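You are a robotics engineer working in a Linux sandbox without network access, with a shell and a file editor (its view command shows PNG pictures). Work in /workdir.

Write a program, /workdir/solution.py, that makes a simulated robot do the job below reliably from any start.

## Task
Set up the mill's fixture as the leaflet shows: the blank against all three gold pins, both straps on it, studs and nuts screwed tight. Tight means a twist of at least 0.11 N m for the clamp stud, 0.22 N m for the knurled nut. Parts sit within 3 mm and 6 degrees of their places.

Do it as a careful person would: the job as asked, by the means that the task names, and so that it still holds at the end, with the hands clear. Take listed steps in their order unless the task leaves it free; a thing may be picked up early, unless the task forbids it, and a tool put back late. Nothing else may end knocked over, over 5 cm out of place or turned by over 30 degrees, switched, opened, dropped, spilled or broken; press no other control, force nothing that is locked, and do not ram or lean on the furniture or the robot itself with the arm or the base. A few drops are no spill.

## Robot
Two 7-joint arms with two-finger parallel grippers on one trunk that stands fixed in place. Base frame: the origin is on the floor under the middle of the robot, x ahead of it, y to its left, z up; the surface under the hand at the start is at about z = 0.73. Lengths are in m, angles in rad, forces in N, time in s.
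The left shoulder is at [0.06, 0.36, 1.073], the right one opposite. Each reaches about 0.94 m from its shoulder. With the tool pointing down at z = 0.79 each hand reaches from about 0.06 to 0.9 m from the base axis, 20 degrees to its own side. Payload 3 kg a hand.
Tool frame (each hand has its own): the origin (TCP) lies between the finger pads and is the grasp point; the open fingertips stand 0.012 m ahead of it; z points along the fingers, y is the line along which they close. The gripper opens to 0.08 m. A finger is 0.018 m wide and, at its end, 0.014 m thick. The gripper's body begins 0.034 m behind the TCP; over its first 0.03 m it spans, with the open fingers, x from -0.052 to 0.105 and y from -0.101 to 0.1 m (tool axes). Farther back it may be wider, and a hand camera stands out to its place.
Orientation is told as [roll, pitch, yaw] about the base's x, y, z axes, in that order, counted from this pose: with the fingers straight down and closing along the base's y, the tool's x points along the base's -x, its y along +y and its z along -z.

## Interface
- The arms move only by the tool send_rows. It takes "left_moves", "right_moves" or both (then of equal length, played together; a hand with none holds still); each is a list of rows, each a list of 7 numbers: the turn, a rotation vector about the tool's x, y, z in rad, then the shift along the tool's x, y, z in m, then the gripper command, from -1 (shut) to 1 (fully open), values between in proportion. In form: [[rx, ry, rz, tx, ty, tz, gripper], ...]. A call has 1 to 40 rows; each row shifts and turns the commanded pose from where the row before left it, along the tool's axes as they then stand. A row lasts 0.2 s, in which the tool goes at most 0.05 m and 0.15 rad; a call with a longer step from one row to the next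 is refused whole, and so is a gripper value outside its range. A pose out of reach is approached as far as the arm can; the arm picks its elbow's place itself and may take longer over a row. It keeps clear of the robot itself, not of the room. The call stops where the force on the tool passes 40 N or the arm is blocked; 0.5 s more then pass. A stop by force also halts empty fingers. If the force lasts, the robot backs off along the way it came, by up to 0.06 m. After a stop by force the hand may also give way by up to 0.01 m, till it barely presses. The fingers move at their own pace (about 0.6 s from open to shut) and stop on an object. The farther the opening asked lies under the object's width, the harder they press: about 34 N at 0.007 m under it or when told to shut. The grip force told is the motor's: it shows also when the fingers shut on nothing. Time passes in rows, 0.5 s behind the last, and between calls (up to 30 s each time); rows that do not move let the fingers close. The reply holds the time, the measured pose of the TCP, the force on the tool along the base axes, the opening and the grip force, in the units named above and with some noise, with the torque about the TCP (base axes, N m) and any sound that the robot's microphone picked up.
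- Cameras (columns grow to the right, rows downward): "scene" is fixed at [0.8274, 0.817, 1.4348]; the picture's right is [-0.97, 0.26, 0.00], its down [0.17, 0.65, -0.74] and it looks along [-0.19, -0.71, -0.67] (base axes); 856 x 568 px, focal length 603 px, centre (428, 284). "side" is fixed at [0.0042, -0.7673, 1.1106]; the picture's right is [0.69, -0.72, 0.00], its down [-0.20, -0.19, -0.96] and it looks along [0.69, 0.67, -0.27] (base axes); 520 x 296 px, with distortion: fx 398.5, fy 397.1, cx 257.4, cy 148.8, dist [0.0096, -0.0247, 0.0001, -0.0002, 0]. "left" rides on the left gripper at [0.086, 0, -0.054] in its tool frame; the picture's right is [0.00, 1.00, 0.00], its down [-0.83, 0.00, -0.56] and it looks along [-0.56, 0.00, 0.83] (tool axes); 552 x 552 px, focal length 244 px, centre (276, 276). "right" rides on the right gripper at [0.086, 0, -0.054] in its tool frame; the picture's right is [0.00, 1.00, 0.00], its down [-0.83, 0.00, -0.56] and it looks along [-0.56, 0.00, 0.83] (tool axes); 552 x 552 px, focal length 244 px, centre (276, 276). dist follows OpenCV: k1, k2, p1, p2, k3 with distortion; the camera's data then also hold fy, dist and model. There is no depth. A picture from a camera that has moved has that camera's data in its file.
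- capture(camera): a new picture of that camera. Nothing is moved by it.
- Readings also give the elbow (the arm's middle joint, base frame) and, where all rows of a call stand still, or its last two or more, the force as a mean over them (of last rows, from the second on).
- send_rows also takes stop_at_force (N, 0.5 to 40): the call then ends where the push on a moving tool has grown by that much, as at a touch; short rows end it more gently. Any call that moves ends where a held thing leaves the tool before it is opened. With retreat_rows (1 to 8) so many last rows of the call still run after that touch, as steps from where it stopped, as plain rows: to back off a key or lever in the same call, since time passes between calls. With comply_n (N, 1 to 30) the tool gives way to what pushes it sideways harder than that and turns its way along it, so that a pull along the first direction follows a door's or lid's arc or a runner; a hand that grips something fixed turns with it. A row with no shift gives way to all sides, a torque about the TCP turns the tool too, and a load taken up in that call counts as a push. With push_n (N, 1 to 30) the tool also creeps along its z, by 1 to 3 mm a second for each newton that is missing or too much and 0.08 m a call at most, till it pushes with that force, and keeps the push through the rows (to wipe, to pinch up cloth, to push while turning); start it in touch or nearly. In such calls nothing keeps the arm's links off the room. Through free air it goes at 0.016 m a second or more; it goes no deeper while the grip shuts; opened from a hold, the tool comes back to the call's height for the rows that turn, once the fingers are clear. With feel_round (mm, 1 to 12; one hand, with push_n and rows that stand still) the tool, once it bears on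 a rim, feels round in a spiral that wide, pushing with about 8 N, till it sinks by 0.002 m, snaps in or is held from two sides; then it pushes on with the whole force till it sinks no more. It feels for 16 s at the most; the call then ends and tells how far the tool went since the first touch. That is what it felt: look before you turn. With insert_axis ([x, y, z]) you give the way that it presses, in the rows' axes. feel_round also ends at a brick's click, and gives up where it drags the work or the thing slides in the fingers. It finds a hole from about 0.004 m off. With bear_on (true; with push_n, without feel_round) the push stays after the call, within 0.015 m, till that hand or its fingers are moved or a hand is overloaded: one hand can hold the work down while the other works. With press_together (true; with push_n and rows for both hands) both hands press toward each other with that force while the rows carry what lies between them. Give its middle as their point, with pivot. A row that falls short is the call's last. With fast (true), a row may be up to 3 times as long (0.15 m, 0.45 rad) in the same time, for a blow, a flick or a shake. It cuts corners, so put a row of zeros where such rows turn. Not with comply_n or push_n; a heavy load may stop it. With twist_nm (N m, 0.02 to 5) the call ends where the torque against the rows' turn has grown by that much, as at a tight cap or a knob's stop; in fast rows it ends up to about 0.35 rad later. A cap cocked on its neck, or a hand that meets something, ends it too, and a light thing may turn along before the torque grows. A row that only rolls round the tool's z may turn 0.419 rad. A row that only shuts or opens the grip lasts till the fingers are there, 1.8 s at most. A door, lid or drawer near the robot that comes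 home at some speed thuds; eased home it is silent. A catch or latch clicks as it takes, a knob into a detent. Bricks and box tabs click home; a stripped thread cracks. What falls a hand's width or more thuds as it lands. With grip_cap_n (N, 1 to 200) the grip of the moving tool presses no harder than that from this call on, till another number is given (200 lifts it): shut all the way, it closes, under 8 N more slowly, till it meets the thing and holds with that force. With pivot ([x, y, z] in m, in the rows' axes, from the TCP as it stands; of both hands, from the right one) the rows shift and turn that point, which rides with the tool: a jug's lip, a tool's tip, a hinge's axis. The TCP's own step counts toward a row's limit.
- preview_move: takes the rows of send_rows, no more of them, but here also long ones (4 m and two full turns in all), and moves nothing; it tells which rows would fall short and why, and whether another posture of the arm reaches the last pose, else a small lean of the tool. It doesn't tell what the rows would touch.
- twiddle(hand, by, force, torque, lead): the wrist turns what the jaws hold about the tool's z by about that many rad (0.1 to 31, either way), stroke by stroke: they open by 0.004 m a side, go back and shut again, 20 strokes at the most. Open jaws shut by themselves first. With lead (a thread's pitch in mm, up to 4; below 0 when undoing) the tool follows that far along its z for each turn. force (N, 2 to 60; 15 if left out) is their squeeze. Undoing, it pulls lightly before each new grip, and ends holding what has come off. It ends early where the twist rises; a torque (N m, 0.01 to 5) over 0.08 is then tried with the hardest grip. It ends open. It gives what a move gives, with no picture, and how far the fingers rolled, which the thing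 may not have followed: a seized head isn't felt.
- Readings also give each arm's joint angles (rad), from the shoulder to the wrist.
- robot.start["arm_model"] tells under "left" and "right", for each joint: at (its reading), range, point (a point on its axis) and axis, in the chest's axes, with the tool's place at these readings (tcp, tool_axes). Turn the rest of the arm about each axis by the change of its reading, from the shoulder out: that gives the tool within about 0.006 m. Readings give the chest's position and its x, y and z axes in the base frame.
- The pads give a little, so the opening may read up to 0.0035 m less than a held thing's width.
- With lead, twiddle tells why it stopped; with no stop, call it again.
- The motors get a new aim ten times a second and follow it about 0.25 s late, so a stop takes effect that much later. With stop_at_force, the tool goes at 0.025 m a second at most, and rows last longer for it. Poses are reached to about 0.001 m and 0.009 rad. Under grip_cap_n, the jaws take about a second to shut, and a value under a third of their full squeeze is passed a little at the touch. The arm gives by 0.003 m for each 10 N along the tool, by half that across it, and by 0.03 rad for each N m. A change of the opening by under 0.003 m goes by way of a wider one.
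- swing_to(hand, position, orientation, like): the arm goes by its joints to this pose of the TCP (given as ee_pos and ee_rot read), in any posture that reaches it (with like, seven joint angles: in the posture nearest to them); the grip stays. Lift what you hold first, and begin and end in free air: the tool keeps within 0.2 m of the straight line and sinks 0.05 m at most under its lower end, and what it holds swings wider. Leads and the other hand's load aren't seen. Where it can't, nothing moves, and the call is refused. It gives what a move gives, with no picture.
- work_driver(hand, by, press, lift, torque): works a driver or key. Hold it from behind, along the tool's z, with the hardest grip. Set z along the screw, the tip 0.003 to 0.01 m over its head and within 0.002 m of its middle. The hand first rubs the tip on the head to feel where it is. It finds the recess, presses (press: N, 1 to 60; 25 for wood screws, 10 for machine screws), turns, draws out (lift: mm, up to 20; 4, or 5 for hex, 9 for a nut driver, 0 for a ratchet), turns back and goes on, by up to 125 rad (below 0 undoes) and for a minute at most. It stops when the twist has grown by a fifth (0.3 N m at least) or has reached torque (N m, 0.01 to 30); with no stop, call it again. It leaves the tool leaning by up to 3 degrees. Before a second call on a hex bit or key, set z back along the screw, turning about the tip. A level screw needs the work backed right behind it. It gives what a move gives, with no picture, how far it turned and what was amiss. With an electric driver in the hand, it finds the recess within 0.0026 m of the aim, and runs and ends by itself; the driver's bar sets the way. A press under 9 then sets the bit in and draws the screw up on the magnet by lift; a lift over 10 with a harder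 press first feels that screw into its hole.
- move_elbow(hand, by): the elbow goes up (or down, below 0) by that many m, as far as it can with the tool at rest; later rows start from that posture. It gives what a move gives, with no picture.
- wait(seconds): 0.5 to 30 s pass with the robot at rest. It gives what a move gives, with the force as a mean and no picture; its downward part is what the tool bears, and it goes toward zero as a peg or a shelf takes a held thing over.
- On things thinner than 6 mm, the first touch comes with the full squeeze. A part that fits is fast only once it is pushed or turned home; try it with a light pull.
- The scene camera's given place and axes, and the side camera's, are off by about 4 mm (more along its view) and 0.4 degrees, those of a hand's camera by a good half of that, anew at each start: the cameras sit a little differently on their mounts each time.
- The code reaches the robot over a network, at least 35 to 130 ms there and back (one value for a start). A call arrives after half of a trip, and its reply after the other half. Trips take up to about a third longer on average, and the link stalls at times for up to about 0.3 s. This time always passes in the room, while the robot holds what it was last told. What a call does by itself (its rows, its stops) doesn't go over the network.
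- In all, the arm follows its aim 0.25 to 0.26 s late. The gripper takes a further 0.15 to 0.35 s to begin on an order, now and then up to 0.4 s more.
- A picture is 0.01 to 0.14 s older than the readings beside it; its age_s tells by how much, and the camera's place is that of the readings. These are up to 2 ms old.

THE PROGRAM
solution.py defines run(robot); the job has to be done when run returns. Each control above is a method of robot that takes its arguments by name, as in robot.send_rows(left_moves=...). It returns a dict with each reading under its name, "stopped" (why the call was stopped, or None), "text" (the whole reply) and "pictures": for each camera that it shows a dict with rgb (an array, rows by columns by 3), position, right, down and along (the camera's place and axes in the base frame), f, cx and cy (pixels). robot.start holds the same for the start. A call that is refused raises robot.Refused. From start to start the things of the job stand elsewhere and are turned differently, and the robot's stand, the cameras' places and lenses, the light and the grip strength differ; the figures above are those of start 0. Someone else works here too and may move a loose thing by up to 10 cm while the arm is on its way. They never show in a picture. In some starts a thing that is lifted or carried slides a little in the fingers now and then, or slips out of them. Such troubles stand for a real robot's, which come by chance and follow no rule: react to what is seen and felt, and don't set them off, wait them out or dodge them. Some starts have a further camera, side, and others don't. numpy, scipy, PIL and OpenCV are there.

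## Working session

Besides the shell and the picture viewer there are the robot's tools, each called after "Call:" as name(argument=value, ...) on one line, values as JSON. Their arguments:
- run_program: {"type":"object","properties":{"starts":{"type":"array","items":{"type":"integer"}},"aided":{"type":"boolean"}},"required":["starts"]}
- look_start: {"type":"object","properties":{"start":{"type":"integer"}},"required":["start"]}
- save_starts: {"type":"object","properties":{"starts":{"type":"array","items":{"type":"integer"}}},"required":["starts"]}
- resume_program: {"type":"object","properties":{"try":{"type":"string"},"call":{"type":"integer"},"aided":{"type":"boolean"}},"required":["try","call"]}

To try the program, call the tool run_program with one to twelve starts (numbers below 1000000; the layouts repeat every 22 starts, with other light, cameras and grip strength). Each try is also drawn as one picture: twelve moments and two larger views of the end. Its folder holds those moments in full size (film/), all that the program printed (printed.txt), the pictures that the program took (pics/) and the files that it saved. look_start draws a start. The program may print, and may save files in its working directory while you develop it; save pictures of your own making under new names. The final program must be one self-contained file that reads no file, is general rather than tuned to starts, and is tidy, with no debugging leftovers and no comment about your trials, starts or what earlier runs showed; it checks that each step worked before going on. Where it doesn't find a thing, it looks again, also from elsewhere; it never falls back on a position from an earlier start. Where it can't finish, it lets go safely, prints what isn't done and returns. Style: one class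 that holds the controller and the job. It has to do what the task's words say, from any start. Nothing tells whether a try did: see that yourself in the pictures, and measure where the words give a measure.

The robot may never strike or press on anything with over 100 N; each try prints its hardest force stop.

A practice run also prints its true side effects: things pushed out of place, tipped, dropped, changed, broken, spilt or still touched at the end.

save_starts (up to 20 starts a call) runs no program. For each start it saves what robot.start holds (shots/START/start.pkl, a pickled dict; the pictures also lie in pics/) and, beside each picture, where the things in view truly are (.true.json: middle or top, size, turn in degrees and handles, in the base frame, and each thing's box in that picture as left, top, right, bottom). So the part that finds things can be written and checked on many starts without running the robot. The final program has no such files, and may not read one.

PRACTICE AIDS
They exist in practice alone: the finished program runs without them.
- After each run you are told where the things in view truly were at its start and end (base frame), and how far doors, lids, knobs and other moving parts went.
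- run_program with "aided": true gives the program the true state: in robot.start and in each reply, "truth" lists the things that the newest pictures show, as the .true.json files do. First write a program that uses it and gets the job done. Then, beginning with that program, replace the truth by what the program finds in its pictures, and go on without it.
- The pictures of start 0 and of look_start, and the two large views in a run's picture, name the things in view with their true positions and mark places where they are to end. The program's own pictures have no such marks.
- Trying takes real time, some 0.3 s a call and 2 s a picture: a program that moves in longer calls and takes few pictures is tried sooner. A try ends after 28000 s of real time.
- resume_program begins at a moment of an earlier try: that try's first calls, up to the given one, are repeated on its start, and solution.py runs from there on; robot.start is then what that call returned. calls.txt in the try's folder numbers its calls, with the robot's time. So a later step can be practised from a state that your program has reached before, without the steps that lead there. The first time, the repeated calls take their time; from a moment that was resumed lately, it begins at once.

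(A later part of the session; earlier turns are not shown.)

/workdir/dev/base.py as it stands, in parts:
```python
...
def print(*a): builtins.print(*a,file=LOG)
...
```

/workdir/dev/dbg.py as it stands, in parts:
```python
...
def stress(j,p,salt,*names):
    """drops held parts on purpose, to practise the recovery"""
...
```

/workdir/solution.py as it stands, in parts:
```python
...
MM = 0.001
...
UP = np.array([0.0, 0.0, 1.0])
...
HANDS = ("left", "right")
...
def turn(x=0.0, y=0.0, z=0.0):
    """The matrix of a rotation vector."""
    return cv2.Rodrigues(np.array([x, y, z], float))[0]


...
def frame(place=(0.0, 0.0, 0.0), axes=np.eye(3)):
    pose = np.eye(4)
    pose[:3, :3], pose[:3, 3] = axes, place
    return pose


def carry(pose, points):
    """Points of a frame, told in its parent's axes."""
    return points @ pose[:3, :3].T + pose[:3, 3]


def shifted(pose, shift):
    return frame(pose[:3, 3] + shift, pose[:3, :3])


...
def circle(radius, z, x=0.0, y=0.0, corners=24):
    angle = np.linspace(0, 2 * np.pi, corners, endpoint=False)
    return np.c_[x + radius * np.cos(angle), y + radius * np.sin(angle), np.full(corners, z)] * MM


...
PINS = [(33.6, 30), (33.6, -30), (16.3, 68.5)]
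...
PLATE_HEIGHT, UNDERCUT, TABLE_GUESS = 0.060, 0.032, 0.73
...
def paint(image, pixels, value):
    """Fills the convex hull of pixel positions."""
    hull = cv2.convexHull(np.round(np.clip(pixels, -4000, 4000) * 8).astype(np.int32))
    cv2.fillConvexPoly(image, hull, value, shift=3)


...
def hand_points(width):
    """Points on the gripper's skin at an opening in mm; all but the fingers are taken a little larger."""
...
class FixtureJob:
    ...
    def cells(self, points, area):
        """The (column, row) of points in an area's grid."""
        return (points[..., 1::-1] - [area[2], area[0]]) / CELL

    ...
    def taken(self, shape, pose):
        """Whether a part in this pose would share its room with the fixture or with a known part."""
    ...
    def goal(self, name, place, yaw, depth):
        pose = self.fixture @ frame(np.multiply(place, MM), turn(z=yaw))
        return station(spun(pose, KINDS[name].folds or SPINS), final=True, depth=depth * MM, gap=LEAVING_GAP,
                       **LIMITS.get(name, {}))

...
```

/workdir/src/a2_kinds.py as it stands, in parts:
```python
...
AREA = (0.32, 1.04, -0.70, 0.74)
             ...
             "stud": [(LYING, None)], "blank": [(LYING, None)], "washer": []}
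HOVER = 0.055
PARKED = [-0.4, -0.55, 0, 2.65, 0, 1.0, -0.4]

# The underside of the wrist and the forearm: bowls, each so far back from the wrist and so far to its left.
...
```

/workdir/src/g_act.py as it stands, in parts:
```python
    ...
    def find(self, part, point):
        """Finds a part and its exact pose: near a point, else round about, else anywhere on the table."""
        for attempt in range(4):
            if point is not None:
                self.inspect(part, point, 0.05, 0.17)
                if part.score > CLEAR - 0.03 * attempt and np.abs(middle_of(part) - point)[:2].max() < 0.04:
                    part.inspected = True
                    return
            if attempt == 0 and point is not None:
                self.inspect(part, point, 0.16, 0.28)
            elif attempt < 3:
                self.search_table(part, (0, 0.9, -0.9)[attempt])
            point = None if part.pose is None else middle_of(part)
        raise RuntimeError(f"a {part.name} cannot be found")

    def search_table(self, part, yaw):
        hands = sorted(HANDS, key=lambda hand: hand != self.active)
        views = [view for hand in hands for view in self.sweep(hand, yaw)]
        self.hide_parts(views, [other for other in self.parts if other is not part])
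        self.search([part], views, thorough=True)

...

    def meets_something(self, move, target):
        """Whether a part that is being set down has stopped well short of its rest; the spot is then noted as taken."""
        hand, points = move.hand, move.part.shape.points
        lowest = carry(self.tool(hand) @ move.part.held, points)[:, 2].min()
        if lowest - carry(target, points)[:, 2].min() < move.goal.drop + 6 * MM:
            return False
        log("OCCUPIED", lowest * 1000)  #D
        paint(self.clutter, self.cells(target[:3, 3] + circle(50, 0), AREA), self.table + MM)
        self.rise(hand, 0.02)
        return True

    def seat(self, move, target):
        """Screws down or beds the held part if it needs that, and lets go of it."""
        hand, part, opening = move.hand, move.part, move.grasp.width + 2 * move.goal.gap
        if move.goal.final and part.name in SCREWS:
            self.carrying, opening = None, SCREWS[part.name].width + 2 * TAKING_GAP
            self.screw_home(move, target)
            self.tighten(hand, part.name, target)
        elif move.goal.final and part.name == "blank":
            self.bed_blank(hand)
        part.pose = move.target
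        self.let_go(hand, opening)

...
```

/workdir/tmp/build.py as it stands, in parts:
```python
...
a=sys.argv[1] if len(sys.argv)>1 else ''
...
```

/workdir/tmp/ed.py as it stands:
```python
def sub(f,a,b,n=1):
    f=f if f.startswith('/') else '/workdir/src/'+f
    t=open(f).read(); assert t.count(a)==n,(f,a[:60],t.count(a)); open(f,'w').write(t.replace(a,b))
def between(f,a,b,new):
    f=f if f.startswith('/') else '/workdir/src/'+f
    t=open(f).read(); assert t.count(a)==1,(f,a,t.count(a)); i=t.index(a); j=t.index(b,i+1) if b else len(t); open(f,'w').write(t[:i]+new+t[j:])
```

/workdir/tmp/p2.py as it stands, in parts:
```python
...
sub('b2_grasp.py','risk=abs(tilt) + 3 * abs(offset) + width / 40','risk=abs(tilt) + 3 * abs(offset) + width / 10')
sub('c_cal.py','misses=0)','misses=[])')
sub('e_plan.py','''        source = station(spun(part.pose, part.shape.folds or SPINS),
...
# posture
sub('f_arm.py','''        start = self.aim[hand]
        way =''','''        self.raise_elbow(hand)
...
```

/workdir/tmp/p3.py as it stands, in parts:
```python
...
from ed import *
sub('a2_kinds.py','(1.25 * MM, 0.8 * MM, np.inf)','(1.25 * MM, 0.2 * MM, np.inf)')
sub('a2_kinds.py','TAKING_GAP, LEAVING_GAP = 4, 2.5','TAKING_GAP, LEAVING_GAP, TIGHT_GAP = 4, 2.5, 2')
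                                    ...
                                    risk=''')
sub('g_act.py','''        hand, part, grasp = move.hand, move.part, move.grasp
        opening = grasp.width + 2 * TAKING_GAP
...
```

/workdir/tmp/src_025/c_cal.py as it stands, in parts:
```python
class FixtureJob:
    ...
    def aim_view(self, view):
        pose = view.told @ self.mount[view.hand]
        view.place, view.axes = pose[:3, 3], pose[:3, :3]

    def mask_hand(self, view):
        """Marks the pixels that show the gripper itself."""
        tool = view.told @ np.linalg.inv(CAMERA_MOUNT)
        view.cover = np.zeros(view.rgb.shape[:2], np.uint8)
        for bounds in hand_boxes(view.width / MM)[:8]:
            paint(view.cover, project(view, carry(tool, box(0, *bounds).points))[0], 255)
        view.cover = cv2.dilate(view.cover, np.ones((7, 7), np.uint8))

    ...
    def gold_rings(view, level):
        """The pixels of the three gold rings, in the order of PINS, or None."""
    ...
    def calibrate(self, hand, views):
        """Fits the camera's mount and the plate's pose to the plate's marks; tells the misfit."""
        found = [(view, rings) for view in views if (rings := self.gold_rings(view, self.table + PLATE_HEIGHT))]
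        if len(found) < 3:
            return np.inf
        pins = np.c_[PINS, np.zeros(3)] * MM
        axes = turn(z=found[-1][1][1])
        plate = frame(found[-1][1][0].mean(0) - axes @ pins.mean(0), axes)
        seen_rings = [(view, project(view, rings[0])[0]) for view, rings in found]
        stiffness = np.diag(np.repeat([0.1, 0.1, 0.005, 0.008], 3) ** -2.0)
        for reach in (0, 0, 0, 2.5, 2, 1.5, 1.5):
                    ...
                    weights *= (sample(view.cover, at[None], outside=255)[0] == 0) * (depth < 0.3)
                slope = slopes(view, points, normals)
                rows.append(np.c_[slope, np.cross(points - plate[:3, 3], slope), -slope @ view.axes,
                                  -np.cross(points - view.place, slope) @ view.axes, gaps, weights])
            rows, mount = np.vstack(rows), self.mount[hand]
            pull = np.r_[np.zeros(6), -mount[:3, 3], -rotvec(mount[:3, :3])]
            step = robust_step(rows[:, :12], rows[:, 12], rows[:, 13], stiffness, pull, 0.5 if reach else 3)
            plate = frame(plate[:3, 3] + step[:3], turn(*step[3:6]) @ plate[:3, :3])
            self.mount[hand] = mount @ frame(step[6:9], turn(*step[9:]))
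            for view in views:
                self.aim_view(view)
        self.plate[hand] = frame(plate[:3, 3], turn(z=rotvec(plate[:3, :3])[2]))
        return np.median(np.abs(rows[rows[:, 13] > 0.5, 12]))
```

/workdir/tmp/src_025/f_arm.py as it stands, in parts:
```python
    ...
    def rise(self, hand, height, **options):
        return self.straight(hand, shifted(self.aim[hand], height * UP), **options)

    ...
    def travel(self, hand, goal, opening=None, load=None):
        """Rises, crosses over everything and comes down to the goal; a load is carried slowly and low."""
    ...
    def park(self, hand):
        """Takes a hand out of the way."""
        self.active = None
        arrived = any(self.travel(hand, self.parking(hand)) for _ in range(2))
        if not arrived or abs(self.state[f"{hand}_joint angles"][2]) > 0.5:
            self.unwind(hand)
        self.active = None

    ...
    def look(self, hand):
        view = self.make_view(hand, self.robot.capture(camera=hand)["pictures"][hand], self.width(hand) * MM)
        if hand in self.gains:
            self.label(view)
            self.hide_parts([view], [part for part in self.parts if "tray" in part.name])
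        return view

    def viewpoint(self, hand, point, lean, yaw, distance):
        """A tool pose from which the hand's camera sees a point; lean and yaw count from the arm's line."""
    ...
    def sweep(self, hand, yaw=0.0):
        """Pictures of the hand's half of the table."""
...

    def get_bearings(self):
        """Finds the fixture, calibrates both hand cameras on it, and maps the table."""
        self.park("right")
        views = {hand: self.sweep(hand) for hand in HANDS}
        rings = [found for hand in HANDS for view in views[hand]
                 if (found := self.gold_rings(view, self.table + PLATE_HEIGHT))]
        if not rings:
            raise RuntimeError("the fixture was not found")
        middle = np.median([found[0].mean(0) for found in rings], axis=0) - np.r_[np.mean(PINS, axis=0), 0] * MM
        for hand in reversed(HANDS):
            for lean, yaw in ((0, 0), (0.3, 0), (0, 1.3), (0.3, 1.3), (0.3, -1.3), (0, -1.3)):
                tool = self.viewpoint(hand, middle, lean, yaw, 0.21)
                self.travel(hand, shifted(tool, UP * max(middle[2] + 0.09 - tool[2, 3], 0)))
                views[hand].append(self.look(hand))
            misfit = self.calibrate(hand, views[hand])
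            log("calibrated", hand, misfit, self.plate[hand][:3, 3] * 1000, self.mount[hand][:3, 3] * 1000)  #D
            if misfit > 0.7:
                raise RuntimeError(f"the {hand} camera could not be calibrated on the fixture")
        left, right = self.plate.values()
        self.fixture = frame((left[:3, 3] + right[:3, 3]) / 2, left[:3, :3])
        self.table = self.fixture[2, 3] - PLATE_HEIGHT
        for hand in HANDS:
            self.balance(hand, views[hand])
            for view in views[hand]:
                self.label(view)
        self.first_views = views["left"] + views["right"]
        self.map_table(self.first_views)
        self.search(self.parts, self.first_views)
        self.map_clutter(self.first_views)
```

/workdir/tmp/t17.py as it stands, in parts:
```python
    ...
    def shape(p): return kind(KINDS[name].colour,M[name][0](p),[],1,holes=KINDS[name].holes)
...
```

```bash
cd /workdir/tmp; export OMP_NUM_THREADS=1 OPENBLAS_NUM_THREADS=1; cat > e.py <<'EOF'
from ed import *
between('g_act.py','    def meets_something(','    def seat(','''    def meets_something(self, move, target):
        """Whether the hand and its part have stopped well short of the ground; the spot is then noted as taken."""
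        part, tool = move.part, self.tool(move.hand)
        points = np.vstack([carry(part.held, part.shape.points), hand_points(move.grasp.width)])
        short = carry(tool, points)[:, 2].min() - carry(target, part.shape.points)[:, 2].min()
        if short < move.goal.drop + 6 * MM:
            return False
        log("OCCUPIED", short * 1000)  #D
        paint(self.clutter, self.cells(target[:3, 3] + circle(50, 0), AREA), self.table + MM)
        self.rise(move.hand, 0.02)
        return True

''')
sub('c_cal.py','''    def mask_hand(self, view):''','''    def set_mount(self, hand, mount, views):
        self.mount[hand] = mount
        for view in views:
            self.aim_view(view)

    def mask_hand(self, view):''')
sub('c_cal.py','''        found = [(view, rings) for view in views if''','''        self.set_mount(hand, np.eye(4), views)
        found = [(view, rings) for view in views if''')
sub('c_cal.py','''            self.mount[hand] = mount @ frame(step[6:9], turn(*step[9:]))
            for view in views:
                self.aim_view(view)
''','''            self.set_mount(hand, mount @ frame(step[6:9], turn(*step[9:])), views)
''')
between('f_arm.py','    def get_bearings(self):','        left, right = self.plate.values()','''    def find_fixture(self, views):
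        """Sweeps the table till the gold rings show, and adds the pictures to views; tells the plate's middle."""
        for yaw in SWEEPS:
            for hand in HANDS:
                views[hand] += self.sweep(hand, yaw)
            rings = [found[0].mean(0) for hand in HANDS for view in views[hand]
                     if (found := self.gold_rings(view, self.table + PLATE_HEIGHT))]
            if rings:
                return np.median(rings, axis=0) - np.r_[np.mean(PINS, axis=0), 0] * MM
        raise RuntimeError("the fixture cannot be found")

    def study_plate(self, hand, middle, views):
        """Adds close pictures of the plate to views till the hand's camera can be calibrated on them."""
        for distance in (0.21, 0.18, 0.25):
            for lean, yaw in ((0, 0), (0.3, 0), (0, 1.3), (0.3, 1.3), (0.3, -1.3), (0, -1.3)):
                tool = self.viewpoint(hand, middle, lean, yaw, distance)
                self.travel(hand, shifted(tool, UP * max(middle[2] + 0.09 - tool[2, 3], 0)))
                views.append(self.look(hand))
            misfit = self.calibrate(hand, views)
            log("calibrated", hand, misfit, self.plate[hand][:3, 3] * 1000, self.mount[hand][:3, 3] * 1000)  #D
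            if misfit < 0.7:
                return
        raise RuntimeError(f"the {hand} camera cannot be calibrated on the fixture")

    def get_bearings(self):
        """Finds the fixture, calibrates both hand cameras on it, maps the table and finds the parts."""
        self.park("right")
        views = {hand: [] for hand in HANDS}
        middle = self.find_fixture(views)
        for hand in reversed(HANDS):
            self.study_plate(hand, middle, views[hand])
''')
sub('g_act.py','self.search_table(part, (0, 0.9, -0.9)[attempt])','self.search_table(part, SWEEPS[attempt])')
sub('a2_kinds.py','''HOVER = 0.055
''','''HOVER = 0.055
SWEEPS = (0, 0.9, -0.9)
''')
EOF
python e.py; cat > lint.py <<'EOF'
import ast,re,sys
t=open('/workdir/solution.py').read(); T=ast.parse(t)
names=[n.name for n in ast.walk(T) if isinstance(n,(ast.FunctionDef,ast.ClassDef))]
names+=[x.id for n in T.body if isinstance(n,ast.Assign) for g in n.targets for x in ast.walk(g) if isinstance(x,ast.Name)]
for n in names:
    if len(re.findall(r'\b'+n+r'\b',t))<2: print('unused',n)
for f in ast.walk(T):
    if isinstance(f,ast.FunctionDef):
        st={x.id for x in ast.walk(f) if isinstance(x,ast.Name) and isinstance(x.ctx,ast.Store)}|{a.arg for a in f.args.args}
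        ld={x.id for x in ast.walk(f) if isinstance(x,ast.Name) and isinstance(x.ctx,ast.Load)}
        if st-ld-{'_'}: print(f.name,'unused locals',st-ld-{'_'})
        if f.end_lineno-f.lineno>38: print('long',f.name,f.end_lineno-f.lineno)
for i,l in enumerate(t.splitlines(),1):
    if len(l)>120: print('line',i,len(l),l[:70])
print(len(t.splitlines()),'lines',len(t),'chars')
EOF
cat build.py; cd ..; python tmp/build.py final; python tmp/lint.py
```

```text
import sys; sys.path.insert(0,'/workdir/tmp'); import mk
a=sys.argv[1] if len(sys.argv)>1 else ''
t=mk.text(a!='final')
if a and a!='final': t+=open(f'/workdir/dev/{a}.py').read()
open('/workdir/solution.py','w').write(t); compile(t,'s','exec'); print(len(t.splitlines()),'lines')
1815 lines
unused run
unused __init__
mask_hand unused locals {'self'}
level_image unused locals {'self'}
cells unused locals {'self'}
map_table unused locals {'seen'}
long leave 41
line 743 121         gaps = [z - points[:, 2].min() for z, cells in levels if sampl
1815 lines 100644 chars
```

```bash
cd /workdir; echo "0.25 3" > dev/stress.txt; python tmp/build.py
```

```text
1855 lines
```

Call:
run_program(starts=[112,113,114,115,116,117,118,119,120,121,122,123])

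```text
start 112: the program ran to its end; ended at 1742 s after 775 calls; force stops 0; side effects: none; picture: runs/027_start112/film.png
truly, at the start (base frame, m): rest button middle [0.579, 0.225, 0.743], turned -41.0 degrees; locating pin middle [0.51, 0.34, 0.752], turned -111.0 degrees; rest button middle [0.551, 0.175, 0.743], turned 95.0 degrees; locating pin middle [0.63, 0.404, 0.76], turned -90.0 degrees; rest button middle [0.784, 0.384, 0.743], turned -113.0 degrees; locating pin middle [0.605, 0.27, 0.752], turned 73.0 degrees; datum ball middle [0.64, 0.526, 0.739], turned 179.0 degrees; setting block middle [0.698, -0.409, 0.746], turned -47.0 degrees; flat blank middle [0.517, -0.025, 0.744], turned 132.0 degrees; heel post middle [0.529, 0.477, 0.757], turned 35.0 degrees; toe strap middle [0.511, -0.236, 0.737], turned 3.0 degrees; thick washer middle [0.73, -0.142, 0.752], turned -93.0 degrees; heel post middle [0.717, 0.262, 0.757], turned -40.0 degrees; toe strap middle [0.563, -0.427, 0.737], turned 110.0 degrees; thick washer middle [0.729, -0.188, 0.752], turned -84.0 degrees; clamp stud middle [0.682, 0.452, 0.782], turned -90.0 degrees
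truly, at the end (base frame, m): rest button middle [0.651, 0.128, 0.791], turned 50.0 degrees; locating pin middle [0.699, 0.05, 0.8], turned 103.0 degrees; rest button middle [0.665, 0.032, 0.791], turned 178.0 degrees; locating pin middle [0.681, 0.149, 0.8], turned -96.0 degrees; rest button middle [0.679, 0.128, 0.791], turned -151.0 degrees; locating pin middle [0.699, 0.11, 0.8], turned 122.0 degrees; datum ball middle [0.613, 0.155, 0.803], turned 107.0 degrees; setting block middle [0.613, 0.008, 0.796], turned 90.0 degrees; flat blank middle [0.667, 0.081, 0.818], turned 90.0 degrees; heel post middle [0.665, 0.207, 0.805], turned -114.0 degrees; toe strap middle [0.666, 0.174, 0.839], turned 90.0 degrees; thick washer middle [0.665, 0.173, 0.848], turned -78.0 degrees; heel post middle [0.665, -0.047, 0.805], turned -32.0 degrees; toe strap middle [0.665, -0.014, 0.839], turned -90.0 degrees; thick washer middle [0.665, -0.013, 0.848], turned -54.0 degrees; clamp stud middle [0.665, -0.013, 0.822], turned 14.0 degrees
The fixture is set up.

start 113: the program ran to its end; ended at 1712 s after 808 calls; force stops 0; side effects: none; picture: runs/027_start113/film.png
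truly, at the start (base frame, m): rest button middle [0.739, 0.384, 0.739], turned -90.0 degrees; locating pin middle [0.509, 0.455, 0.752], turned -115.0 degrees; rest button middle [0.621, 0.191, 0.743], turned -58.0 degrees; locating pin middle [0.63, 0.354, 0.76], turned -90.0 degrees; rest button middle [0.522, 0.146, 0.743], turned -152.0 degrees; locating pin middle [0.63, 0.306, 0.76], turned -90.0 degrees; datum ball middle [0.47, 0.121, 0.755], turned 11.0 degrees; setting block middle [0.891, -0.247, 0.746], turned 157.0 degrees; flat blank middle [0.514, -0.085, 0.744], turned 78.0 degrees; heel post middle [0.737, 0.294, 0.757], turned -154.0 degrees; toe strap middle [0.548, -0.277, 0.737], turned 148.0 degrees; thick washer middle [0.73, -0.193, 0.752], turned -90.0 degrees; heel post middle [0.468, 0.37, 0.757], turned -107.0 degrees; toe strap middle [0.548, -0.398, 0.737], turned -144.0 degrees; thick washer middle [0.732, -0.262, 0.744], turned -89.0 degrees; clamp stud middle [0.682, 0.402, 0.782], turned -90.0 degrees
truly, at the end (base frame, m): rest button middle [0.66, -0.019, 0.798], turned 85.0 degrees; locating pin middle [0.699, 0.0, 0.8], turned -101.0 degrees; rest button middle [0.679, 0.078, 0.791], turned -51.0 degrees; locating pin middle [0.681, 0.101, 0.801], turned -34.0 degrees; rest button middle [0.651, 0.078, 0.791], turned -83.0 degrees; locating pin middle [0.699, 0.06, 0.8], turned -140.0 degrees; datum ball middle [0.613, 0.105, 0.803], turned -42.0 degrees; setting block middle [0.613, -0.042, 0.796], turned 90.0 degrees; flat blank middle [0.666, 0.034, 0.819], turned 90.0 degrees; heel post middle [0.665, 0.157, 0.805], turned -166.0 degrees; toe strap middle [0.664, 0.125, 0.839], turned 90.0 degrees; thick washer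 middle [0.665, 0.123, 0.848], turned 142.0 degrees; heel post middle [0.665, -0.097, 0.805], turned 154.0 degrees; toe strap middle [0.665, -0.064, 0.841], turned -91.0 degrees; thick washer middle [0.665, -0.063, 0.85], turned 174.0 degrees; clamp stud middle [0.665, 0.123, 0.822], turned 38.0 degrees
The fixture is set up.

start 114: the program ran to its end; ended at 1580 s after 703 calls; force stops 0; side effects: none; picture: runs/027_start114/film.png
truly, at the start (base frame, m): rest button middle [0.532, 0.15, 0.743], turned -163.0 degrees; locating pin middle [0.572, 0.405, 0.752], turned 32.0 degrees; rest button middle [0.709, 0.165, 0.743], turned -144.0 degrees; locating pin middle [0.63, 0.304, 0.76], turned -90.0 degrees; rest button middle [0.511, 0.057, 0.743], turned 20.0 degrees; locating pin middle [0.63, 0.256, 0.76], turned -90.0 degrees; datum ball middle [0.756, 0.359, 0.739], turned -90.0 degrees; setting block middle [0.747, -0.558, 0.746], turned 76.0 degrees; flat blank middle [0.58, -0.204, 0.744], turned 1.0 degrees; heel post middle [0.555, 0.025, 0.757], turned 168.0 degrees; toe strap middle [0.592, -0.316, 0.737], turned -11.0 degrees; thick washer middle [0.73, -0.243, 0.752], turned -90.0 degrees; heel post middle [0.632, 0.162, 0.757], turned -55.0 degrees; toe strap middle [0.566, -0.412, 0.737], turned -4.0 degrees; thick washer middle [0.731, -0.288, 0.752], turned -92.0 degrees; clamp stud middle [0.682, 0.352, 0.782], turned -90.0 degrees
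truly, at the end (base frame, m): rest button middle [0.651, 0.028, 0.791], turned -144.0 degrees; locating pin middle [0.699, -0.05, 0.8], turned 9.0 degrees; rest button middle [0.679, 0.028, 0.791], turned -142.0 degrees; locating pin middle [0.699, 0.01, 0.8], turned -59.0 degrees; rest button middle [0.665, -0.068, 0.791], turned -61.0 degrees; locating pin middle [0.681, 0.049, 0.8], turned -107.0 degrees; datum ball middle [0.613, 0.055, 0.803], turned 42.0 degrees; setting block middle [0.613, -0.092, 0.796], turned -90.0 degrees; flat blank middle [0.667, -0.019, 0.818], turned 90.0 degrees; heel post middle [0.665, 0.107, 0.805], turned -130.0 degrees; toe strap middle [0.665, -0.114, 0.839], turned -90.0 degrees; thick washer middle [0.665, -0.113, 0.848], turned -99.0 degrees; heel post middle [0.665, -0.147, 0.805], turned -70.0 degrees; toe strap middle [0.664, 0.072, 0.839], turned 90.0 degrees; thick washer middle [0.665, 0.074, 0.848], turned -57.0 degrees; clamp stud middle [0.665, 0.073, 0.822], turned 23.0 degrees
The fixture is set up.

start 115: the program ran to its end; ended at 1635 s after 755 calls; force stops 0; side effects: fx nut0 on the floor; picture: runs/027_start115/film.png
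truly, at the start (base frame, m): rest button middle [0.715, 0.282, 0.743], turned 55.0 degrees; locating pin middle [0.58, 0.402, 0.76], turned -90.0 degrees; rest button middle [0.442, 0.181, 0.743], turned 116.0 degrees; locating pin middle [0.58, 0.354, 0.76], turned -90.0 degrees; rest button middle [0.426, -0.01, 0.743], turned 71.0 degrees; locating pin middle [0.516, 0.16, 0.752], turned 87.0 degrees; datum ball middle [0.732, 0.086, 0.755], turned 1.0 degrees; setting block middle [0.733, -0.183, 0.747], turned -174.0 degrees; flat blank middle [0.519, -0.179, 0.744], turned -138.0 degrees; heel post middle [0.497, 0.203, 0.757], turned 153.0 degrees; toe strap middle [0.465, -0.295, 0.737], turned -157.0 degrees; thick washer middle [0.68, -0.193, 0.752], turned -90.0 degrees; heel post middle [0.425, 0.091, 0.757], turned 69.0 degrees; toe strap middle [0.499, -0.469, 0.737], turned 101.0 degrees; thick washer middle [0.679, -0.261, 0.744], turned -92.0 degrees; clamp stud middle [0.632, 0.402, 0.782], turned -90.0 degrees
truly, at the end (base frame, m): locating pin middle [0.649, 0.06, 0.8], turned -76.0 degrees; rest button middle [0.601, 0.079, 0.791], turned 58.0 degrees; locating pin middle [0.631, 0.099, 0.8], turned -124.0 degrees; rest button middle [0.629, 0.078, 0.791], turned 134.0 degrees; locating pin middle [0.649, 0.0, 0.8], turned 134.0 degrees; datum ball middle [0.563, 0.105, 0.803], turned 146.0 degrees; setting block middle [0.563, -0.042, 0.796], turned 90.0 degrees; flat blank middle [0.616, 0.032, 0.818], turned 90.0 degrees; heel post middle [0.615, -0.097, 0.805], turned 46.0 degrees; toe strap middle [0.616, 0.123, 0.839], turned 90.0 degrees; thick washer middle [0.615, -0.062, 0.848], turned -90.0 degrees; heel post middle [0.615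, 0.157, 0.805], turned 109.0 degrees; toe strap middle [0.614, -0.063, 0.839], turned -90.0 degrees; thick washer middle [0.615, 0.123, 0.848], turned -48.0 degrees; clamp stud middle [0.615, -0.063, 0.822], turned 16.0 degrees; knurled nut middle [-2.1, 1.078, 0.016], turned -104.0 degrees
Not finished: a nut cannot be found. Still loose: nut, nut.

start 116: the program ran to its end; ended at 511 s after 195 calls; force stops 0; side effects: none; picture: runs/027_start116/film.png
truly, at the start (base frame, m): rest button middle [0.818, 0.442, 0.743], turned -88.0 degrees; locating pin middle [0.537, 0.448, 0.752], turned -112.0 degrees; rest button middle [0.517, 0.284, 0.743], turned -61.0 degrees; locating pin middle [0.68, 0.354, 0.76], turned -90.0 degrees; rest button middle [0.589, 0.299, 0.743], turned -171.0 degrees; locating pin middle [0.68, 0.306, 0.76], turned -90.0 degrees; datum ball middle [0.698, 0.193, 0.755], turned 115.0 degrees; setting block middle [0.845, -0.178, 0.741], turned -119.0 degrees; flat blank middle [0.588, -0.073, 0.744], turned 141.0 degrees; heel post middle [0.773, 0.417, 0.757], turned -95.0 degrees; toe strap middle [0.553, -0.2, 0.737], turned -84.0 degrees; thick washer middle [0.78, -0.193, 0.752], turned -90.0 degrees; heel post middle [0.838, 0.201, 0.757], turned -139.0 degrees; toe strap middle [0.716, -0.457, 0.737], turned -17.0 degrees; thick washer middle [0.78, -0.239, 0.752], turned -90.0 degrees; clamp stud middle [0.732, 0.402, 0.782], turned -90.0 degrees
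truly, at the end (base frame, m): rest button middle [0.818, 0.442, 0.743], turned -88.0 degrees; locating pin middle [0.537, 0.448, 0.752], turned -112.0 degrees; rest button middle [0.517, 0.284, 0.743], turned -61.0 degrees; locating pin middle [0.68, 0.354, 0.76], turned -90.0 degrees; rest button middle [0.589, 0.299, 0.743], turned -171.0 degrees; locating pin middle [0.68, 0.306, 0.76], turned -90.0 degrees; datum ball middle [0.698, 0.193, 0.755], turned 115.0 degrees; setting block middle [0.845, -0.178, 0.741], turned -119.0 degrees; flat blank middle [0.588, -0.073, 0.744], turned 141.0 degrees; heel post middle [0.773, 0.417, 0.757], turned -95.0 degrees; toe strap middle [0.553, -0.2, 0.737], turned -84.0 degrees; thick washer middle [0.78, -0.193, 0.752], turned -90.0 degrees; heel post middle [0.838, 0.201, 0.757], turned -139.0 degrees; toe strap middle [0.716, -0.457, 0.737], turned -17.0 degrees; thick washer middle [0.78, -0.239, 0.752], turned -90.0 degrees; clamp stud middle [0.715, -0.063, 0.822], turned 35.0 degrees
Not finished: a stud cannot be found. Still loose: blank, strap, strap, block, nut, nut, post, post, pin, pin, pin, button, button, button, stud, ball, washer, washer.

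start 117: the program ran to its end; ended at 1559 s after 718 calls; force stops 0; side effects: none; picture: runs/027_start117/film.png
truly, at the start (base frame, m): rest button middle [0.651, 0.295, 0.739], turned 1.0 degrees; locating pin middle [0.616, 0.548, 0.752], turned -153.0 degrees; rest button middle [0.778, 0.348, 0.743], turned 24.0 degrees; locating pin middle [0.63, 0.454, 0.76], turned -90.0 degrees; rest button middle [0.501, 0.542, 0.743], turned -169.0 degrees; locating pin middle [0.63, 0.406, 0.76], turned -90.0 degrees; datum ball middle [0.471, 0.237, 0.755], turned -137.0 degrees; setting block middle [0.795, -0.2, 0.741], turned -134.0 degrees; flat blank middle [0.543, -0.047, 0.744], turned 169.0 degrees; heel post middle [0.53, 0.439, 0.757], turned -179.0 degrees; toe strap middle [0.631, -0.301, 0.737], turned -162.0 degrees; thick washer middle [0.73, -0.093, 0.752], turned -90.0 degrees; heel post middle [0.559, 0.215, 0.757], turned -17.0 degrees; toe strap middle [0.509, -0.342, 0.737], turned -48.0 degrees; thick washer middle [0.73, -0.139, 0.752], turned -90.0 degrees; clamp stud middle [0.682, 0.502, 0.782], turned -90.0 degrees
truly, at the end (base frame, m): rest button middle [0.651, 0.178, 0.791], turned 29.0 degrees; locating pin middle [0.699, 0.1, 0.8], turned 119.0 degrees; rest button middle [0.665, 0.082, 0.791], turned 170.0 degrees; locating pin middle [0.681, 0.199, 0.8], turned -101.0 degrees; rest button middle [0.679, 0.178, 0.791], turned 168.0 degrees; locating pin middle [0.699, 0.16, 0.8], turned -76.0 degrees; datum ball middle [0.613, 0.205, 0.803], turned -156.0 degrees; setting block middle [0.613, 0.058, 0.796], turned -90.0 degrees; flat blank middle [0.666, 0.131, 0.818], turned 90.0 degrees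; heel post middle [0.665, 0.003, 0.805], turned 100.0 degrees; toe strap middle [0.665, 0.037, 0.839], turned -90.0 degrees; thick washer middle [0.665, 0.223, 0.848], turned 55.0 degrees; heel post middle [0.665, 0.257, 0.805], turned 18.0 degrees; toe strap middle [0.665, 0.224, 0.839], turned 90.0 degrees; thick washer middle [0.665, 0.037, 0.848], turned -61.0 degrees; clamp stud middle [0.665, 0.037, 0.822], turned 164.0 degrees
The fixture is set up.

start 118: the program ran to its end; ended at 748 s after 361 calls; force stops 0; side effects: fx heel0 on the floor; picture: runs/027_start118/film.png
truly, at the start (base frame, m): rest button middle [0.582, 0.427, 0.743], turned 135.0 degrees; locating pin middle [0.58, 0.482, 0.752], turned 164.0 degrees; rest button middle [0.572, 0.221, 0.743], turned 74.0 degrees; locating pin middle [0.68, 0.404, 0.76], turned -90.0 degrees; rest button middle [0.575, 0.038, 0.743], turned -126.0 degrees; locating pin middle [0.68, 0.356, 0.76], turned -90.0 degrees; datum ball middle [0.837, 0.419, 0.755], turned -42.0 degrees; setting block middle [0.849, -0.289, 0.741], turned 30.0 degrees; flat blank middle [0.61, -0.077, 0.744], turned 67.0 degrees; heel post middle [0.584, 0.153, 0.757], turned 78.0 degrees; toe strap middle [0.568, -0.225, 0.737], turned 154.0 degrees; thick washer middle [0.78, -0.143, 0.752], turned -90.0 degrees; heel post middle [0.514, 0.135, 0.757], turned -53.0 degrees; toe strap middle [0.633, -0.33, 0.737], turned 1.0 degrees; thick washer middle [0.78, -0.189, 0.752], turned -90.0 degrees; clamp stud middle [0.732, 0.452, 0.782], turned -90.0 degrees
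truly, at the end (base frame, m): rest button middle [0.729, 0.128, 0.791], turned 80.0 degrees; locating pin middle [0.748, 0.05, 0.8], turned 100.0 degrees; rest button middle [0.701, 0.128, 0.791], turned -10.0 degrees; locating pin middle [0.731, 0.148, 0.8], turned -100.0 degrees; rest button middle [0.715, 0.033, 0.791], turned -73.0 degrees; locating pin middle [0.748, 0.11, 0.8], turned -66.0 degrees; datum ball middle [0.837, 0.419, 0.755], turned -42.0 degrees; setting block middle [0.849, -0.289, 0.741], turned 30.0 degrees; flat blank middle [0.61, -0.077, 0.744], turned 67.0 degrees; heel post middle [0.544, 0.118, 0.01], turned 128.0 degrees; toe strap middle [0.568, -0.225, 0.737], turned 154.0 degrees; thick washer middle [0.78, -0.143, 0.752], turned -90.0 degrees; heel post middle [0.514, 0.135, 0.757], turned -53.0 degrees; toe strap middle [0.633, -0.33, 0.737], turned 1.0 degrees; thick washer middle [0.78, -0.189, 0.752], turned -90.0 degrees; clamp stud middle [0.715, 0.173, 0.822], turned 33.0 degrees
Not finished: a post cannot be found. Still loose: blank, strap, strap, block, nut, nut, post, post, ball, washer, washer.

start 119: the program ran to its end; ended at 1624 s after 763 calls; force stops 0; side effects: none; picture: runs/027_start119/film.png
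truly, at the start (base frame, m): rest button middle [0.463, 0.316, 0.743], turned 40.0 degrees; locating pin middle [0.617, 0.469, 0.752], turned 140.0 degrees; rest button middle [0.447, 0.148, 0.743], turned 80.0 degrees; locating pin middle [0.58, 0.304, 0.76], turned -90.0 degrees; rest button middle [0.488, 0.368, 0.743], turned 109.0 degrees; locating pin middle [0.58, 0.256, 0.76], turned -90.0 degrees; datum ball middle [0.72, 0.042, 0.755], turned -162.0 degrees; setting block middle [0.743, -0.258, 0.746], turned 130.0 degrees; flat blank middle [0.53, -0.212, 0.744], turned 2.0 degrees; heel post middle [0.446, 0.401, 0.757], turned -16.0 degrees; toe strap middle [0.59, -0.313, 0.737], turned -23.0 degrees; thick washer middle [0.68, -0.243, 0.752], turned -90.0 degrees; heel post middle [0.844, 0.332, 0.757], turned 8.0 degrees; toe strap middle [0.501, -0.465, 0.737], turned -129.0 degrees; thick washer middle [0.68, -0.289, 0.752], turned -90.0 degrees; clamp stud middle [0.632, 0.352, 0.782], turned -90.0 degrees
truly, at the end (base frame, m): rest button middle [0.601, 0.028, 0.791], turned -99.0 degrees; locating pin middle [0.649, 0.01, 0.8], turned 154.0 degrees; rest button middle [0.615, -0.068, 0.791], turned 27.0 degrees; locating pin middle [0.649, -0.05, 0.8], turned -159.0 degrees; rest button middle [0.629, 0.028, 0.791], turned -59.0 degrees; locating pin middle [0.631, 0.049, 0.8], turned -85.0 degrees; datum ball middle [0.563, 0.055, 0.803], turned 86.0 degrees; setting block middle [0.563, -0.092, 0.796], turned -90.0 degrees; flat blank middle [0.616, -0.019, 0.818], turned 90.0 degrees; heel post middle [0.615, -0.147, 0.805], turned 139.0 degrees; toe strap middle [0.615, 0.073, 0.839], turned 90.0 degrees; thick washer middle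 [0.615, 0.073, 0.848], turned 125.0 degrees; heel post middle [0.615, 0.107, 0.805], turned -42.0 degrees; toe strap middle [0.615, -0.114, 0.839], turned -90.0 degrees; thick washer middle [0.615, -0.113, 0.848], turned -66.0 degrees; clamp stud middle [0.615, 0.073, 0.822], turned 33.0 degrees
The fixture is set up.

start 120: the program ran to its end; ended at 1735 s after 780 calls; force stops 0; side effects: none; picture: runs/027_start120/film.png
truly, at the start (base frame, m): rest button middle [0.578, 0.406, 0.751], turned 25.0 degrees; locating pin middle [0.536, 0.544, 0.752], turned 4.0 degrees; rest button middle [0.486, 0.245, 0.743], turned -163.0 degrees; locating pin middle [0.63, 0.454, 0.76], turned -90.0 degrees; rest button middle [0.761, 0.483, 0.743], turned -135.0 degrees; locating pin middle [0.63, 0.406, 0.76], turned -90.0 degrees; datum ball middle [0.796, 0.094, 0.755], turned 61.0 degrees; setting block middle [0.635, -0.277, 0.746], turned 177.0 degrees; flat blank middle [0.639, -0.065, 0.744], turned 76.0 degrees; heel post middle [0.866, 0.548, 0.757], turned -27.0 degrees; toe strap middle [0.515, -0.175, 0.737], turned -13.0 degrees; thick washer middle [0.73, -0.094, 0.752], turned -93.0 degrees; heel post middle [0.779, 0.149, 0.757], turned 31.0 degrees; toe strap middle [0.659, -0.354, 0.737], turned 33.0 degrees; thick washer middle [0.73, -0.139, 0.752], turned -90.0 degrees; clamp stud middle [0.682, 0.502, 0.782], turned -90.0 degrees
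truly, at the end (base frame, m): rest button middle [0.679, 0.178, 0.791], turned 19.0 degrees; locating pin middle [0.699, 0.1, 0.8], turned -78.0 degrees; rest button middle [0.651, 0.178, 0.791], turned -128.0 degrees; locating pin middle [0.681, 0.199, 0.8], turned -101.0 degrees; rest button middle [0.665, 0.082, 0.791], turned 174.0 degrees; locating pin middle [0.699, 0.16, 0.8], turned 18.0 degrees; datum ball middle [0.613, 0.205, 0.803], turned -157.0 degrees; setting block middle [0.613, 0.058, 0.796], turned 90.0 degrees; flat blank middle [0.666, 0.131, 0.818], turned 90.0 degrees; heel post middle [0.665, 0.257, 0.805], turned -90.0 degrees; toe strap middle [0.666, 0.222, 0.839], turned 90.0 degrees; thick washer middle [0.665, 0.223, 0.848], turned 52.0 degrees; heel post middle [0.665, 0.003, 0.805], turned 105.0 degrees; toe strap middle [0.664, 0.039, 0.839], turned -90.0 degrees; thick washer middle [0.665, 0.037, 0.848], turned -55.0 degrees; clamp stud middle [0.665, 0.223, 0.822], turned 79.0 degrees
The fixture is set up.

start 121: the program ran to its end; ended at 1747 s after 792 calls; force stops 0; side effects: none; picture: runs/027_start121/film.png
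truly, at the start (base frame, m): rest button middle [0.713, 0.417, 0.743], turned -84.0 degrees; locating pin middle [0.6, 0.41, 0.752], turned -143.0 degrees; rest button middle [0.532, 0.394, 0.743], turned -26.0 degrees; locating pin middle [0.58, 0.304, 0.76], turned -90.0 degrees; rest button middle [0.672, 0.262, 0.743], turned -126.0 degrees; locating pin middle [0.58, 0.256, 0.76], turned -90.0 degrees; datum ball middle [0.507, 0.048, 0.755], turned -162.0 degrees; setting block middle [0.773, -0.182, 0.746], turned 166.0 degrees; flat blank middle [0.566, -0.232, 0.744], turned -176.0 degrees; heel post middle [0.529, 0.106, 0.757], turned -125.0 degrees; toe strap middle [0.46, -0.339, 0.737], turned -10.0 degrees; thick washer middle [0.679, -0.243, 0.752], turned -91.0 degrees; heel post middle [0.481, 0.247, 0.757], turned 159.0 degrees; toe strap middle [0.459, -0.446, 0.737], turned 65.0 degrees; thick washer middle [0.68, -0.321, 0.744], turned -93.0 degrees; clamp stud middle [0.632, 0.352, 0.782], turned -90.0 degrees
truly, at the end (base frame, m): rest button middle [0.629, 0.028, 0.791], turned -38.0 degrees; locating pin middle [0.649, 0.01, 0.8], turned -101.0 degrees; rest button middle [0.615, -0.068, 0.791], turned 12.0 degrees; locating pin middle [0.631, 0.049, 0.8], turned -34.0 degrees; locating pin middle [0.649, -0.05, 0.8], turned -146.0 degrees; datum ball middle [0.563, 0.055, 0.803], turned 72.0 degrees; setting block middle [0.563, -0.092, 0.796], turned 90.0 degrees; flat blank middle [0.616, -0.018, 0.818], turned -90.0 degrees; heel post middle [0.615, -0.147, 0.805], turned 59.0 degrees; toe strap middle [0.616, 0.074, 0.839], turned 90.0 degrees; thick washer middle [0.615, -0.113, 0.848], turned -94.0 degrees; heel post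 middle [0.615, 0.107, 0.805], turned 162.0 degrees; toe strap middle [0.614, -0.114, 0.839], turned -90.0 degrees; thick washer middle [0.615, 0.073, 0.848], turned -44.0 degrees; clamp stud middle [0.615, 0.073, 0.822], turned 42.0 degrees; knurled nut middle [0.615, 0.073, 0.861], turned -74.0 degrees
The fixture is set up.

start 122: the program ran to its end; ended at 1523 s after 713 calls; force stops 0; side effects: none; picture: runs/027_start122/film.png
truly, at the start (base frame, m): rest button middle [0.676, 0.441, 0.743], turned -146.0 degrees; locating pin middle [0.619, 0.472, 0.752], turned 107.0 degrees; rest button middle [0.518, 0.278, 0.743], turned -119.0 degrees; locating pin middle [0.68, 0.354, 0.76], turned -90.0 degrees; rest button middle [0.578, 0.145, 0.743], turned -90.0 degrees; locating pin middle [0.68, 0.306, 0.76], turned -90.0 degrees; datum ball middle [0.547, 0.068, 0.755], turned 81.0 degrees; setting block middle [0.881, -0.496, 0.746], turned -91.0 degrees; flat blank middle [0.605, -0.195, 0.744], turned 99.0 degrees; heel post middle [0.517, 0.371, 0.757], turned 17.0 degrees; toe strap middle [0.686, -0.333, 0.737], turned 38.0 degrees; thick washer middle [0.78, -0.193, 0.752], turned -90.0 degrees; heel post middle [0.557, 0.426, 0.74], turned 90.0 degrees; toe strap middle [0.656, -0.468, 0.737], turned -42.0 degrees; thick washer middle [0.78, -0.239, 0.752], turned -90.0 degrees; clamp stud middle [0.732, 0.402, 0.782], turned -90.0 degrees
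truly, at the end (base frame, m): rest button middle [0.729, 0.078, 0.791], turned -124.0 degrees; locating pin middle [0.749, 0.0, 0.8], turned -34.0 degrees; rest button middle [0.715, -0.018, 0.791], turned -103.0 degrees; locating pin middle [0.749, 0.06, 0.8], turned -64.0 degrees; rest button middle [0.701, 0.078, 0.791], turned 148.0 degrees; locating pin middle [0.731, 0.099, 0.8], turned -102.0 degrees; datum ball middle [0.663, 0.105, 0.803], turned 107.0 degrees; setting block middle [0.663, -0.042, 0.796], turned -90.0 degrees; flat blank middle [0.716, 0.031, 0.818], turned 90.0 degrees; heel post middle [0.715, -0.097, 0.805], turned 88.0 degrees; toe strap middle [0.714, -0.065, 0.839], turned -90.0 degrees; thick washer middle [0.715, 0.123, 0.848], turned 164.0 degrees; heel post middle [0.715, 0.157, 0.805], turned -81.0 degrees; toe strap middle [0.715, 0.122, 0.839], turned 90.0 degrees; thick washer middle [0.715, -0.063, 0.848], turned -86.0 degrees; clamp stud middle [0.715, 0.123, 0.822], turned 29.0 degrees
The fixture is set up.

start 123: the program ran to its end; ended at 1536 s after 684 calls; force stops 0; side effects: none; picture: runs/027_start123/film.png
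truly, at the start (base frame, m): rest button middle [0.8, 0.288, 0.743], turned 6.0 degrees; locating pin middle [0.68, 0.402, 0.76], turned -90.0 degrees; rest button middle [0.659, 0.456, 0.743], turned 101.0 degrees; locating pin middle [0.68, 0.354, 0.76], turned -90.0 degrees; rest button middle [0.571, 0.218, 0.743], turned -54.0 degrees; locating pin middle [0.676, 0.216, 0.752], turned 109.0 degrees; datum ball middle [0.811, 0.137, 0.755], turned 105.0 degrees; setting block middle [0.853, -0.205, 0.741], turned -128.0 degrees; flat blank middle [0.573, -0.158, 0.744], turned 16.0 degrees; heel post middle [0.576, 0.122, 0.757], turned 35.0 degrees; toe strap middle [0.6, -0.296, 0.737], turned 20.0 degrees; thick washer middle [0.78, -0.193, 0.752], turned -90.0 degrees; heel post middle [0.617, 0.464, 0.757], turned -112.0 degrees; toe strap middle [0.599, -0.433, 0.737], turned 160.0 degrees; thick washer middle [0.78, -0.239, 0.752], turned -90.0 degrees; clamp stud middle [0.732, 0.402, 0.782], turned -90.0 degrees
truly, at the end (base frame, m): rest button middle [0.715, -0.018, 0.791], turned 2.0 degrees; locating pin middle [0.731, 0.099, 0.8], turned -120.0 degrees; rest button middle [0.701, 0.078, 0.791], turned 92.0 degrees; locating pin middle [0.749, 0.06, 0.8], turned -56.0 degrees; rest button middle [0.729, 0.078, 0.791], turned -60.0 degrees; locating pin middle [0.749, 0.0, 0.8], turned 58.0 degrees; datum ball middle [0.663, 0.105, 0.803], turned -97.0 degrees; setting block middle [0.663, -0.042, 0.796], turned 90.0 degrees; flat blank middle [0.716, 0.031, 0.818], turned 90.0 degrees; heel post middle [0.715, -0.097, 0.805], turned 34.0 degrees; toe strap middle [0.716, -0.065, 0.839], turned -90.0 degrees; thick washer middle [0.715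, -0.063, 0.848], turned -87.0 degrees; heel post middle [0.715, 0.157, 0.805], turned -158.0 degrees; toe strap middle [0.716, 0.123, 0.839], turned 90.0 degrees; thick washer middle [0.715, 0.123, 0.848], turned -67.0 degrees; clamp stud middle [0.715, 0.123, 0.822], turned 76.0 degrees
The fixture is set up.
```

```bash
cd /workdir/runs; for d in 027*; do echo "$d $(grep -E 'FORCED|SLID|TROUBLE|DONE|DRAG|OCCUP|RESEAT|SET DOWN' $d/log.txt | awk '{ if ($5=="held") printf "slid-%s ",$6; else if ($5=="FORCED") printf "F-%s ",$7; else printf "%s-%s ",$5,$6 }')"; done | cut -c1-220; echo; grep -E "button" 027_start113/log.txt | grep -E "MOVE|placed|inspect|FORCED|LOST|held" | cut -c1-200; echo; grep -vE "travel|elbow|swung" 027_start116/log.txt | sed -n '/FORCED/,$p' | cut -c1-170 | tail -32
```

```text
027_start112 F-button DRAG-button DRAG-button DRAG-button F-pin F-post F-blank F-nut DONE- 
027_start113 F-button F-pin F-pin F-pin F-strap DRAG-strap DRAG-strap F-washer DONE- 
027_start114 F-stud SET-DOWN slid-stud slid-stud slid-stud SET-DOWN F-button F-blank F-washer RESEAT-strap F-nut RESEAT-nut DONE- 
027_start115 F-button slid-pin SET-DOWN F-post F-block F-nut TROUBLE-a 
027_start116 F-stud TROUBLE-a 
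027_start117 F-stud DRAG-button F-post F-strap DONE- 
027_start118 F-button F-post TROUBLE-a 
027_start119 F-button F-button F-pin F-post F-strap F-washer slid-washer SET-DOWN F-nut DONE- 
027_start120 F-button F-pin F-post F-block F-nut DONE- 
027_start121 F-button F-pin F-post F-ball DRAG-ball F-blank F-strap F-strap slid-strap SET-DOWN DONE- 
027_start122 F-pin F-pin F-post F-strap RESEAT-strap F-washer DONE- 
027_start123 F-stud F-block F-strap DONE- 

 173  381.8   638   19 inspect button [738.62 384.16 739.47] 0.05 -> 0.70 [738.9  383.95 739.43] tilt 90 strays []
 173  381.8   642   23 MOVE button left relay risk 7.61 grasp 1.30 18 [-10.5   0.   20.5] tilts [5.99 0.  ] from [725.9  383.96 739.43] to [ 491.26 -188.5   739.48] shift [0. 0. 0.]
 182  406.9   680   23 held button edges 0.42 0.61 shift [-0.41  0.02 -0.69] turn 0.26 w 16.40 
 194  432.7   720   23 inspect button [ 480.   -195.    739.48] 0.05 -> 0.88 [ 481.03 -194.9   739.44] tilt 90 strays []
 194  432.7   723   26 MOVE button left final risk 5.13 grasp 1.62 18 [-9.31  0.   26.02] tilts [52.11 38.  ] from [ 492.31 -188.44  739.44] to [664.98 -17.44 778.68] shift [0. 0. 0.]
 204  460.0   761   26 FORCED DROP button row 19 of 23 [671.6 -13.  860.7]
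 206  462.5   764   26 LOST button
 215  482.7   791   27 placed button 3 edges [0.47 0.42 0.06] off [-0.02  0.05 -1.77] 0.00
 215  482.7   792   27 MOVE button left final risk 1.41 grasp 0.94 18 [-5.  0. 31.] tilts [0. 0.] from [620.29 191.27 730.68] to [678.95  78.16 778.68] shift [0. 0. 0.]
 223  497.5   821   28 held button edges 0.66 0.66 shift [-0.28 -0.01  0.05] turn 0.14 w 16.20 
 229  505.9   836   28 placed button 1 edges [ 0.49 -0.01 -0.03] off [-0.2  -0.05 -0.2 ] -0.00
 229  505.9   836   28 MOVE button right final risk 0.67 grasp 0.14 18 [ 0.  0. 26.] tilts [0. 0.] from [521.91 146.15 730.68] to [650.95  78.15 778.68] shift [0. 0. 0.]
 239  528.7   872   28 held button edges 0.62 0.67 shift [0.05 0.02 0.32] turn 0.11 w 16.80 
 245  537.1   890   28 placed button 1 edges [0.88 0.25 0.11] off [ 0.28 -0.37 -0.34] 0.00
 465  972.4  1472   46 placed button 3 edges [0.89 0.83 0.6 ] off [ 0.25 -0.04  0.09] -0.00
 465  972.4  1472   47 placed button 3 edges [0.79 0.71 0.57] off [-0.1   0.08 -0.06] -0.00
 465  972.4  1472   47 placed button 3 edges [0.53 0.43 0.19] off [-0.31 -0.1  -0.69] 0.00

 110  248.4   380   20 FORCED DROP stud row 12 of 24 [720.9 208.2 882.7]
 111  249.7   381   20 LOST stud
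 119  264.8   408   25 search stud [0.29, 0.29]
 119  264.8   408   25 inspect stud [721.89 208.85 761.03] 0.05 -> 0.29 [732.31 212.95 751.41] tilt 113 strays []
 125  282.9   455   45 search stud [0.32, 0.31, 0.31, 0.28]
 125  282.9   455   45 inspect stud [721.89 208.85 761.03] 0.16 -> 0.32 [724.82 205.   741.03] tilt 90 strays []
 131  316.1   502   50 search stud [0.29]
 131  316.1   502   50 inspect stud [724.82 205.   741.03] 0.05 -> 0.29 [727.   197.01 751.41] tilt 113 strays []
 156  364.7   660  121 search stud [0.45, 0.44, 0.38, 0.37, 0.36, 0.32, 0.31, 0.29]
 162  409.0   712  127 search stud [0.34]
 162  409.0   712  127 inspect stud [619.64  61.96 772.41] 0.05 -> 0.34 [618.61  60.92 772.41] tilt 113 strays []
 187  457.7   859  193 search stud [0.4, 0.36, 0.36]
 194  500.9   911  198 search stud []
 194  500.9   911  198 inspect stud [710.18 -80.32 830.92] 0.05 -> 0 None strays []
 194  500.9   911  198 TROUBLE a stud cannot be found
```

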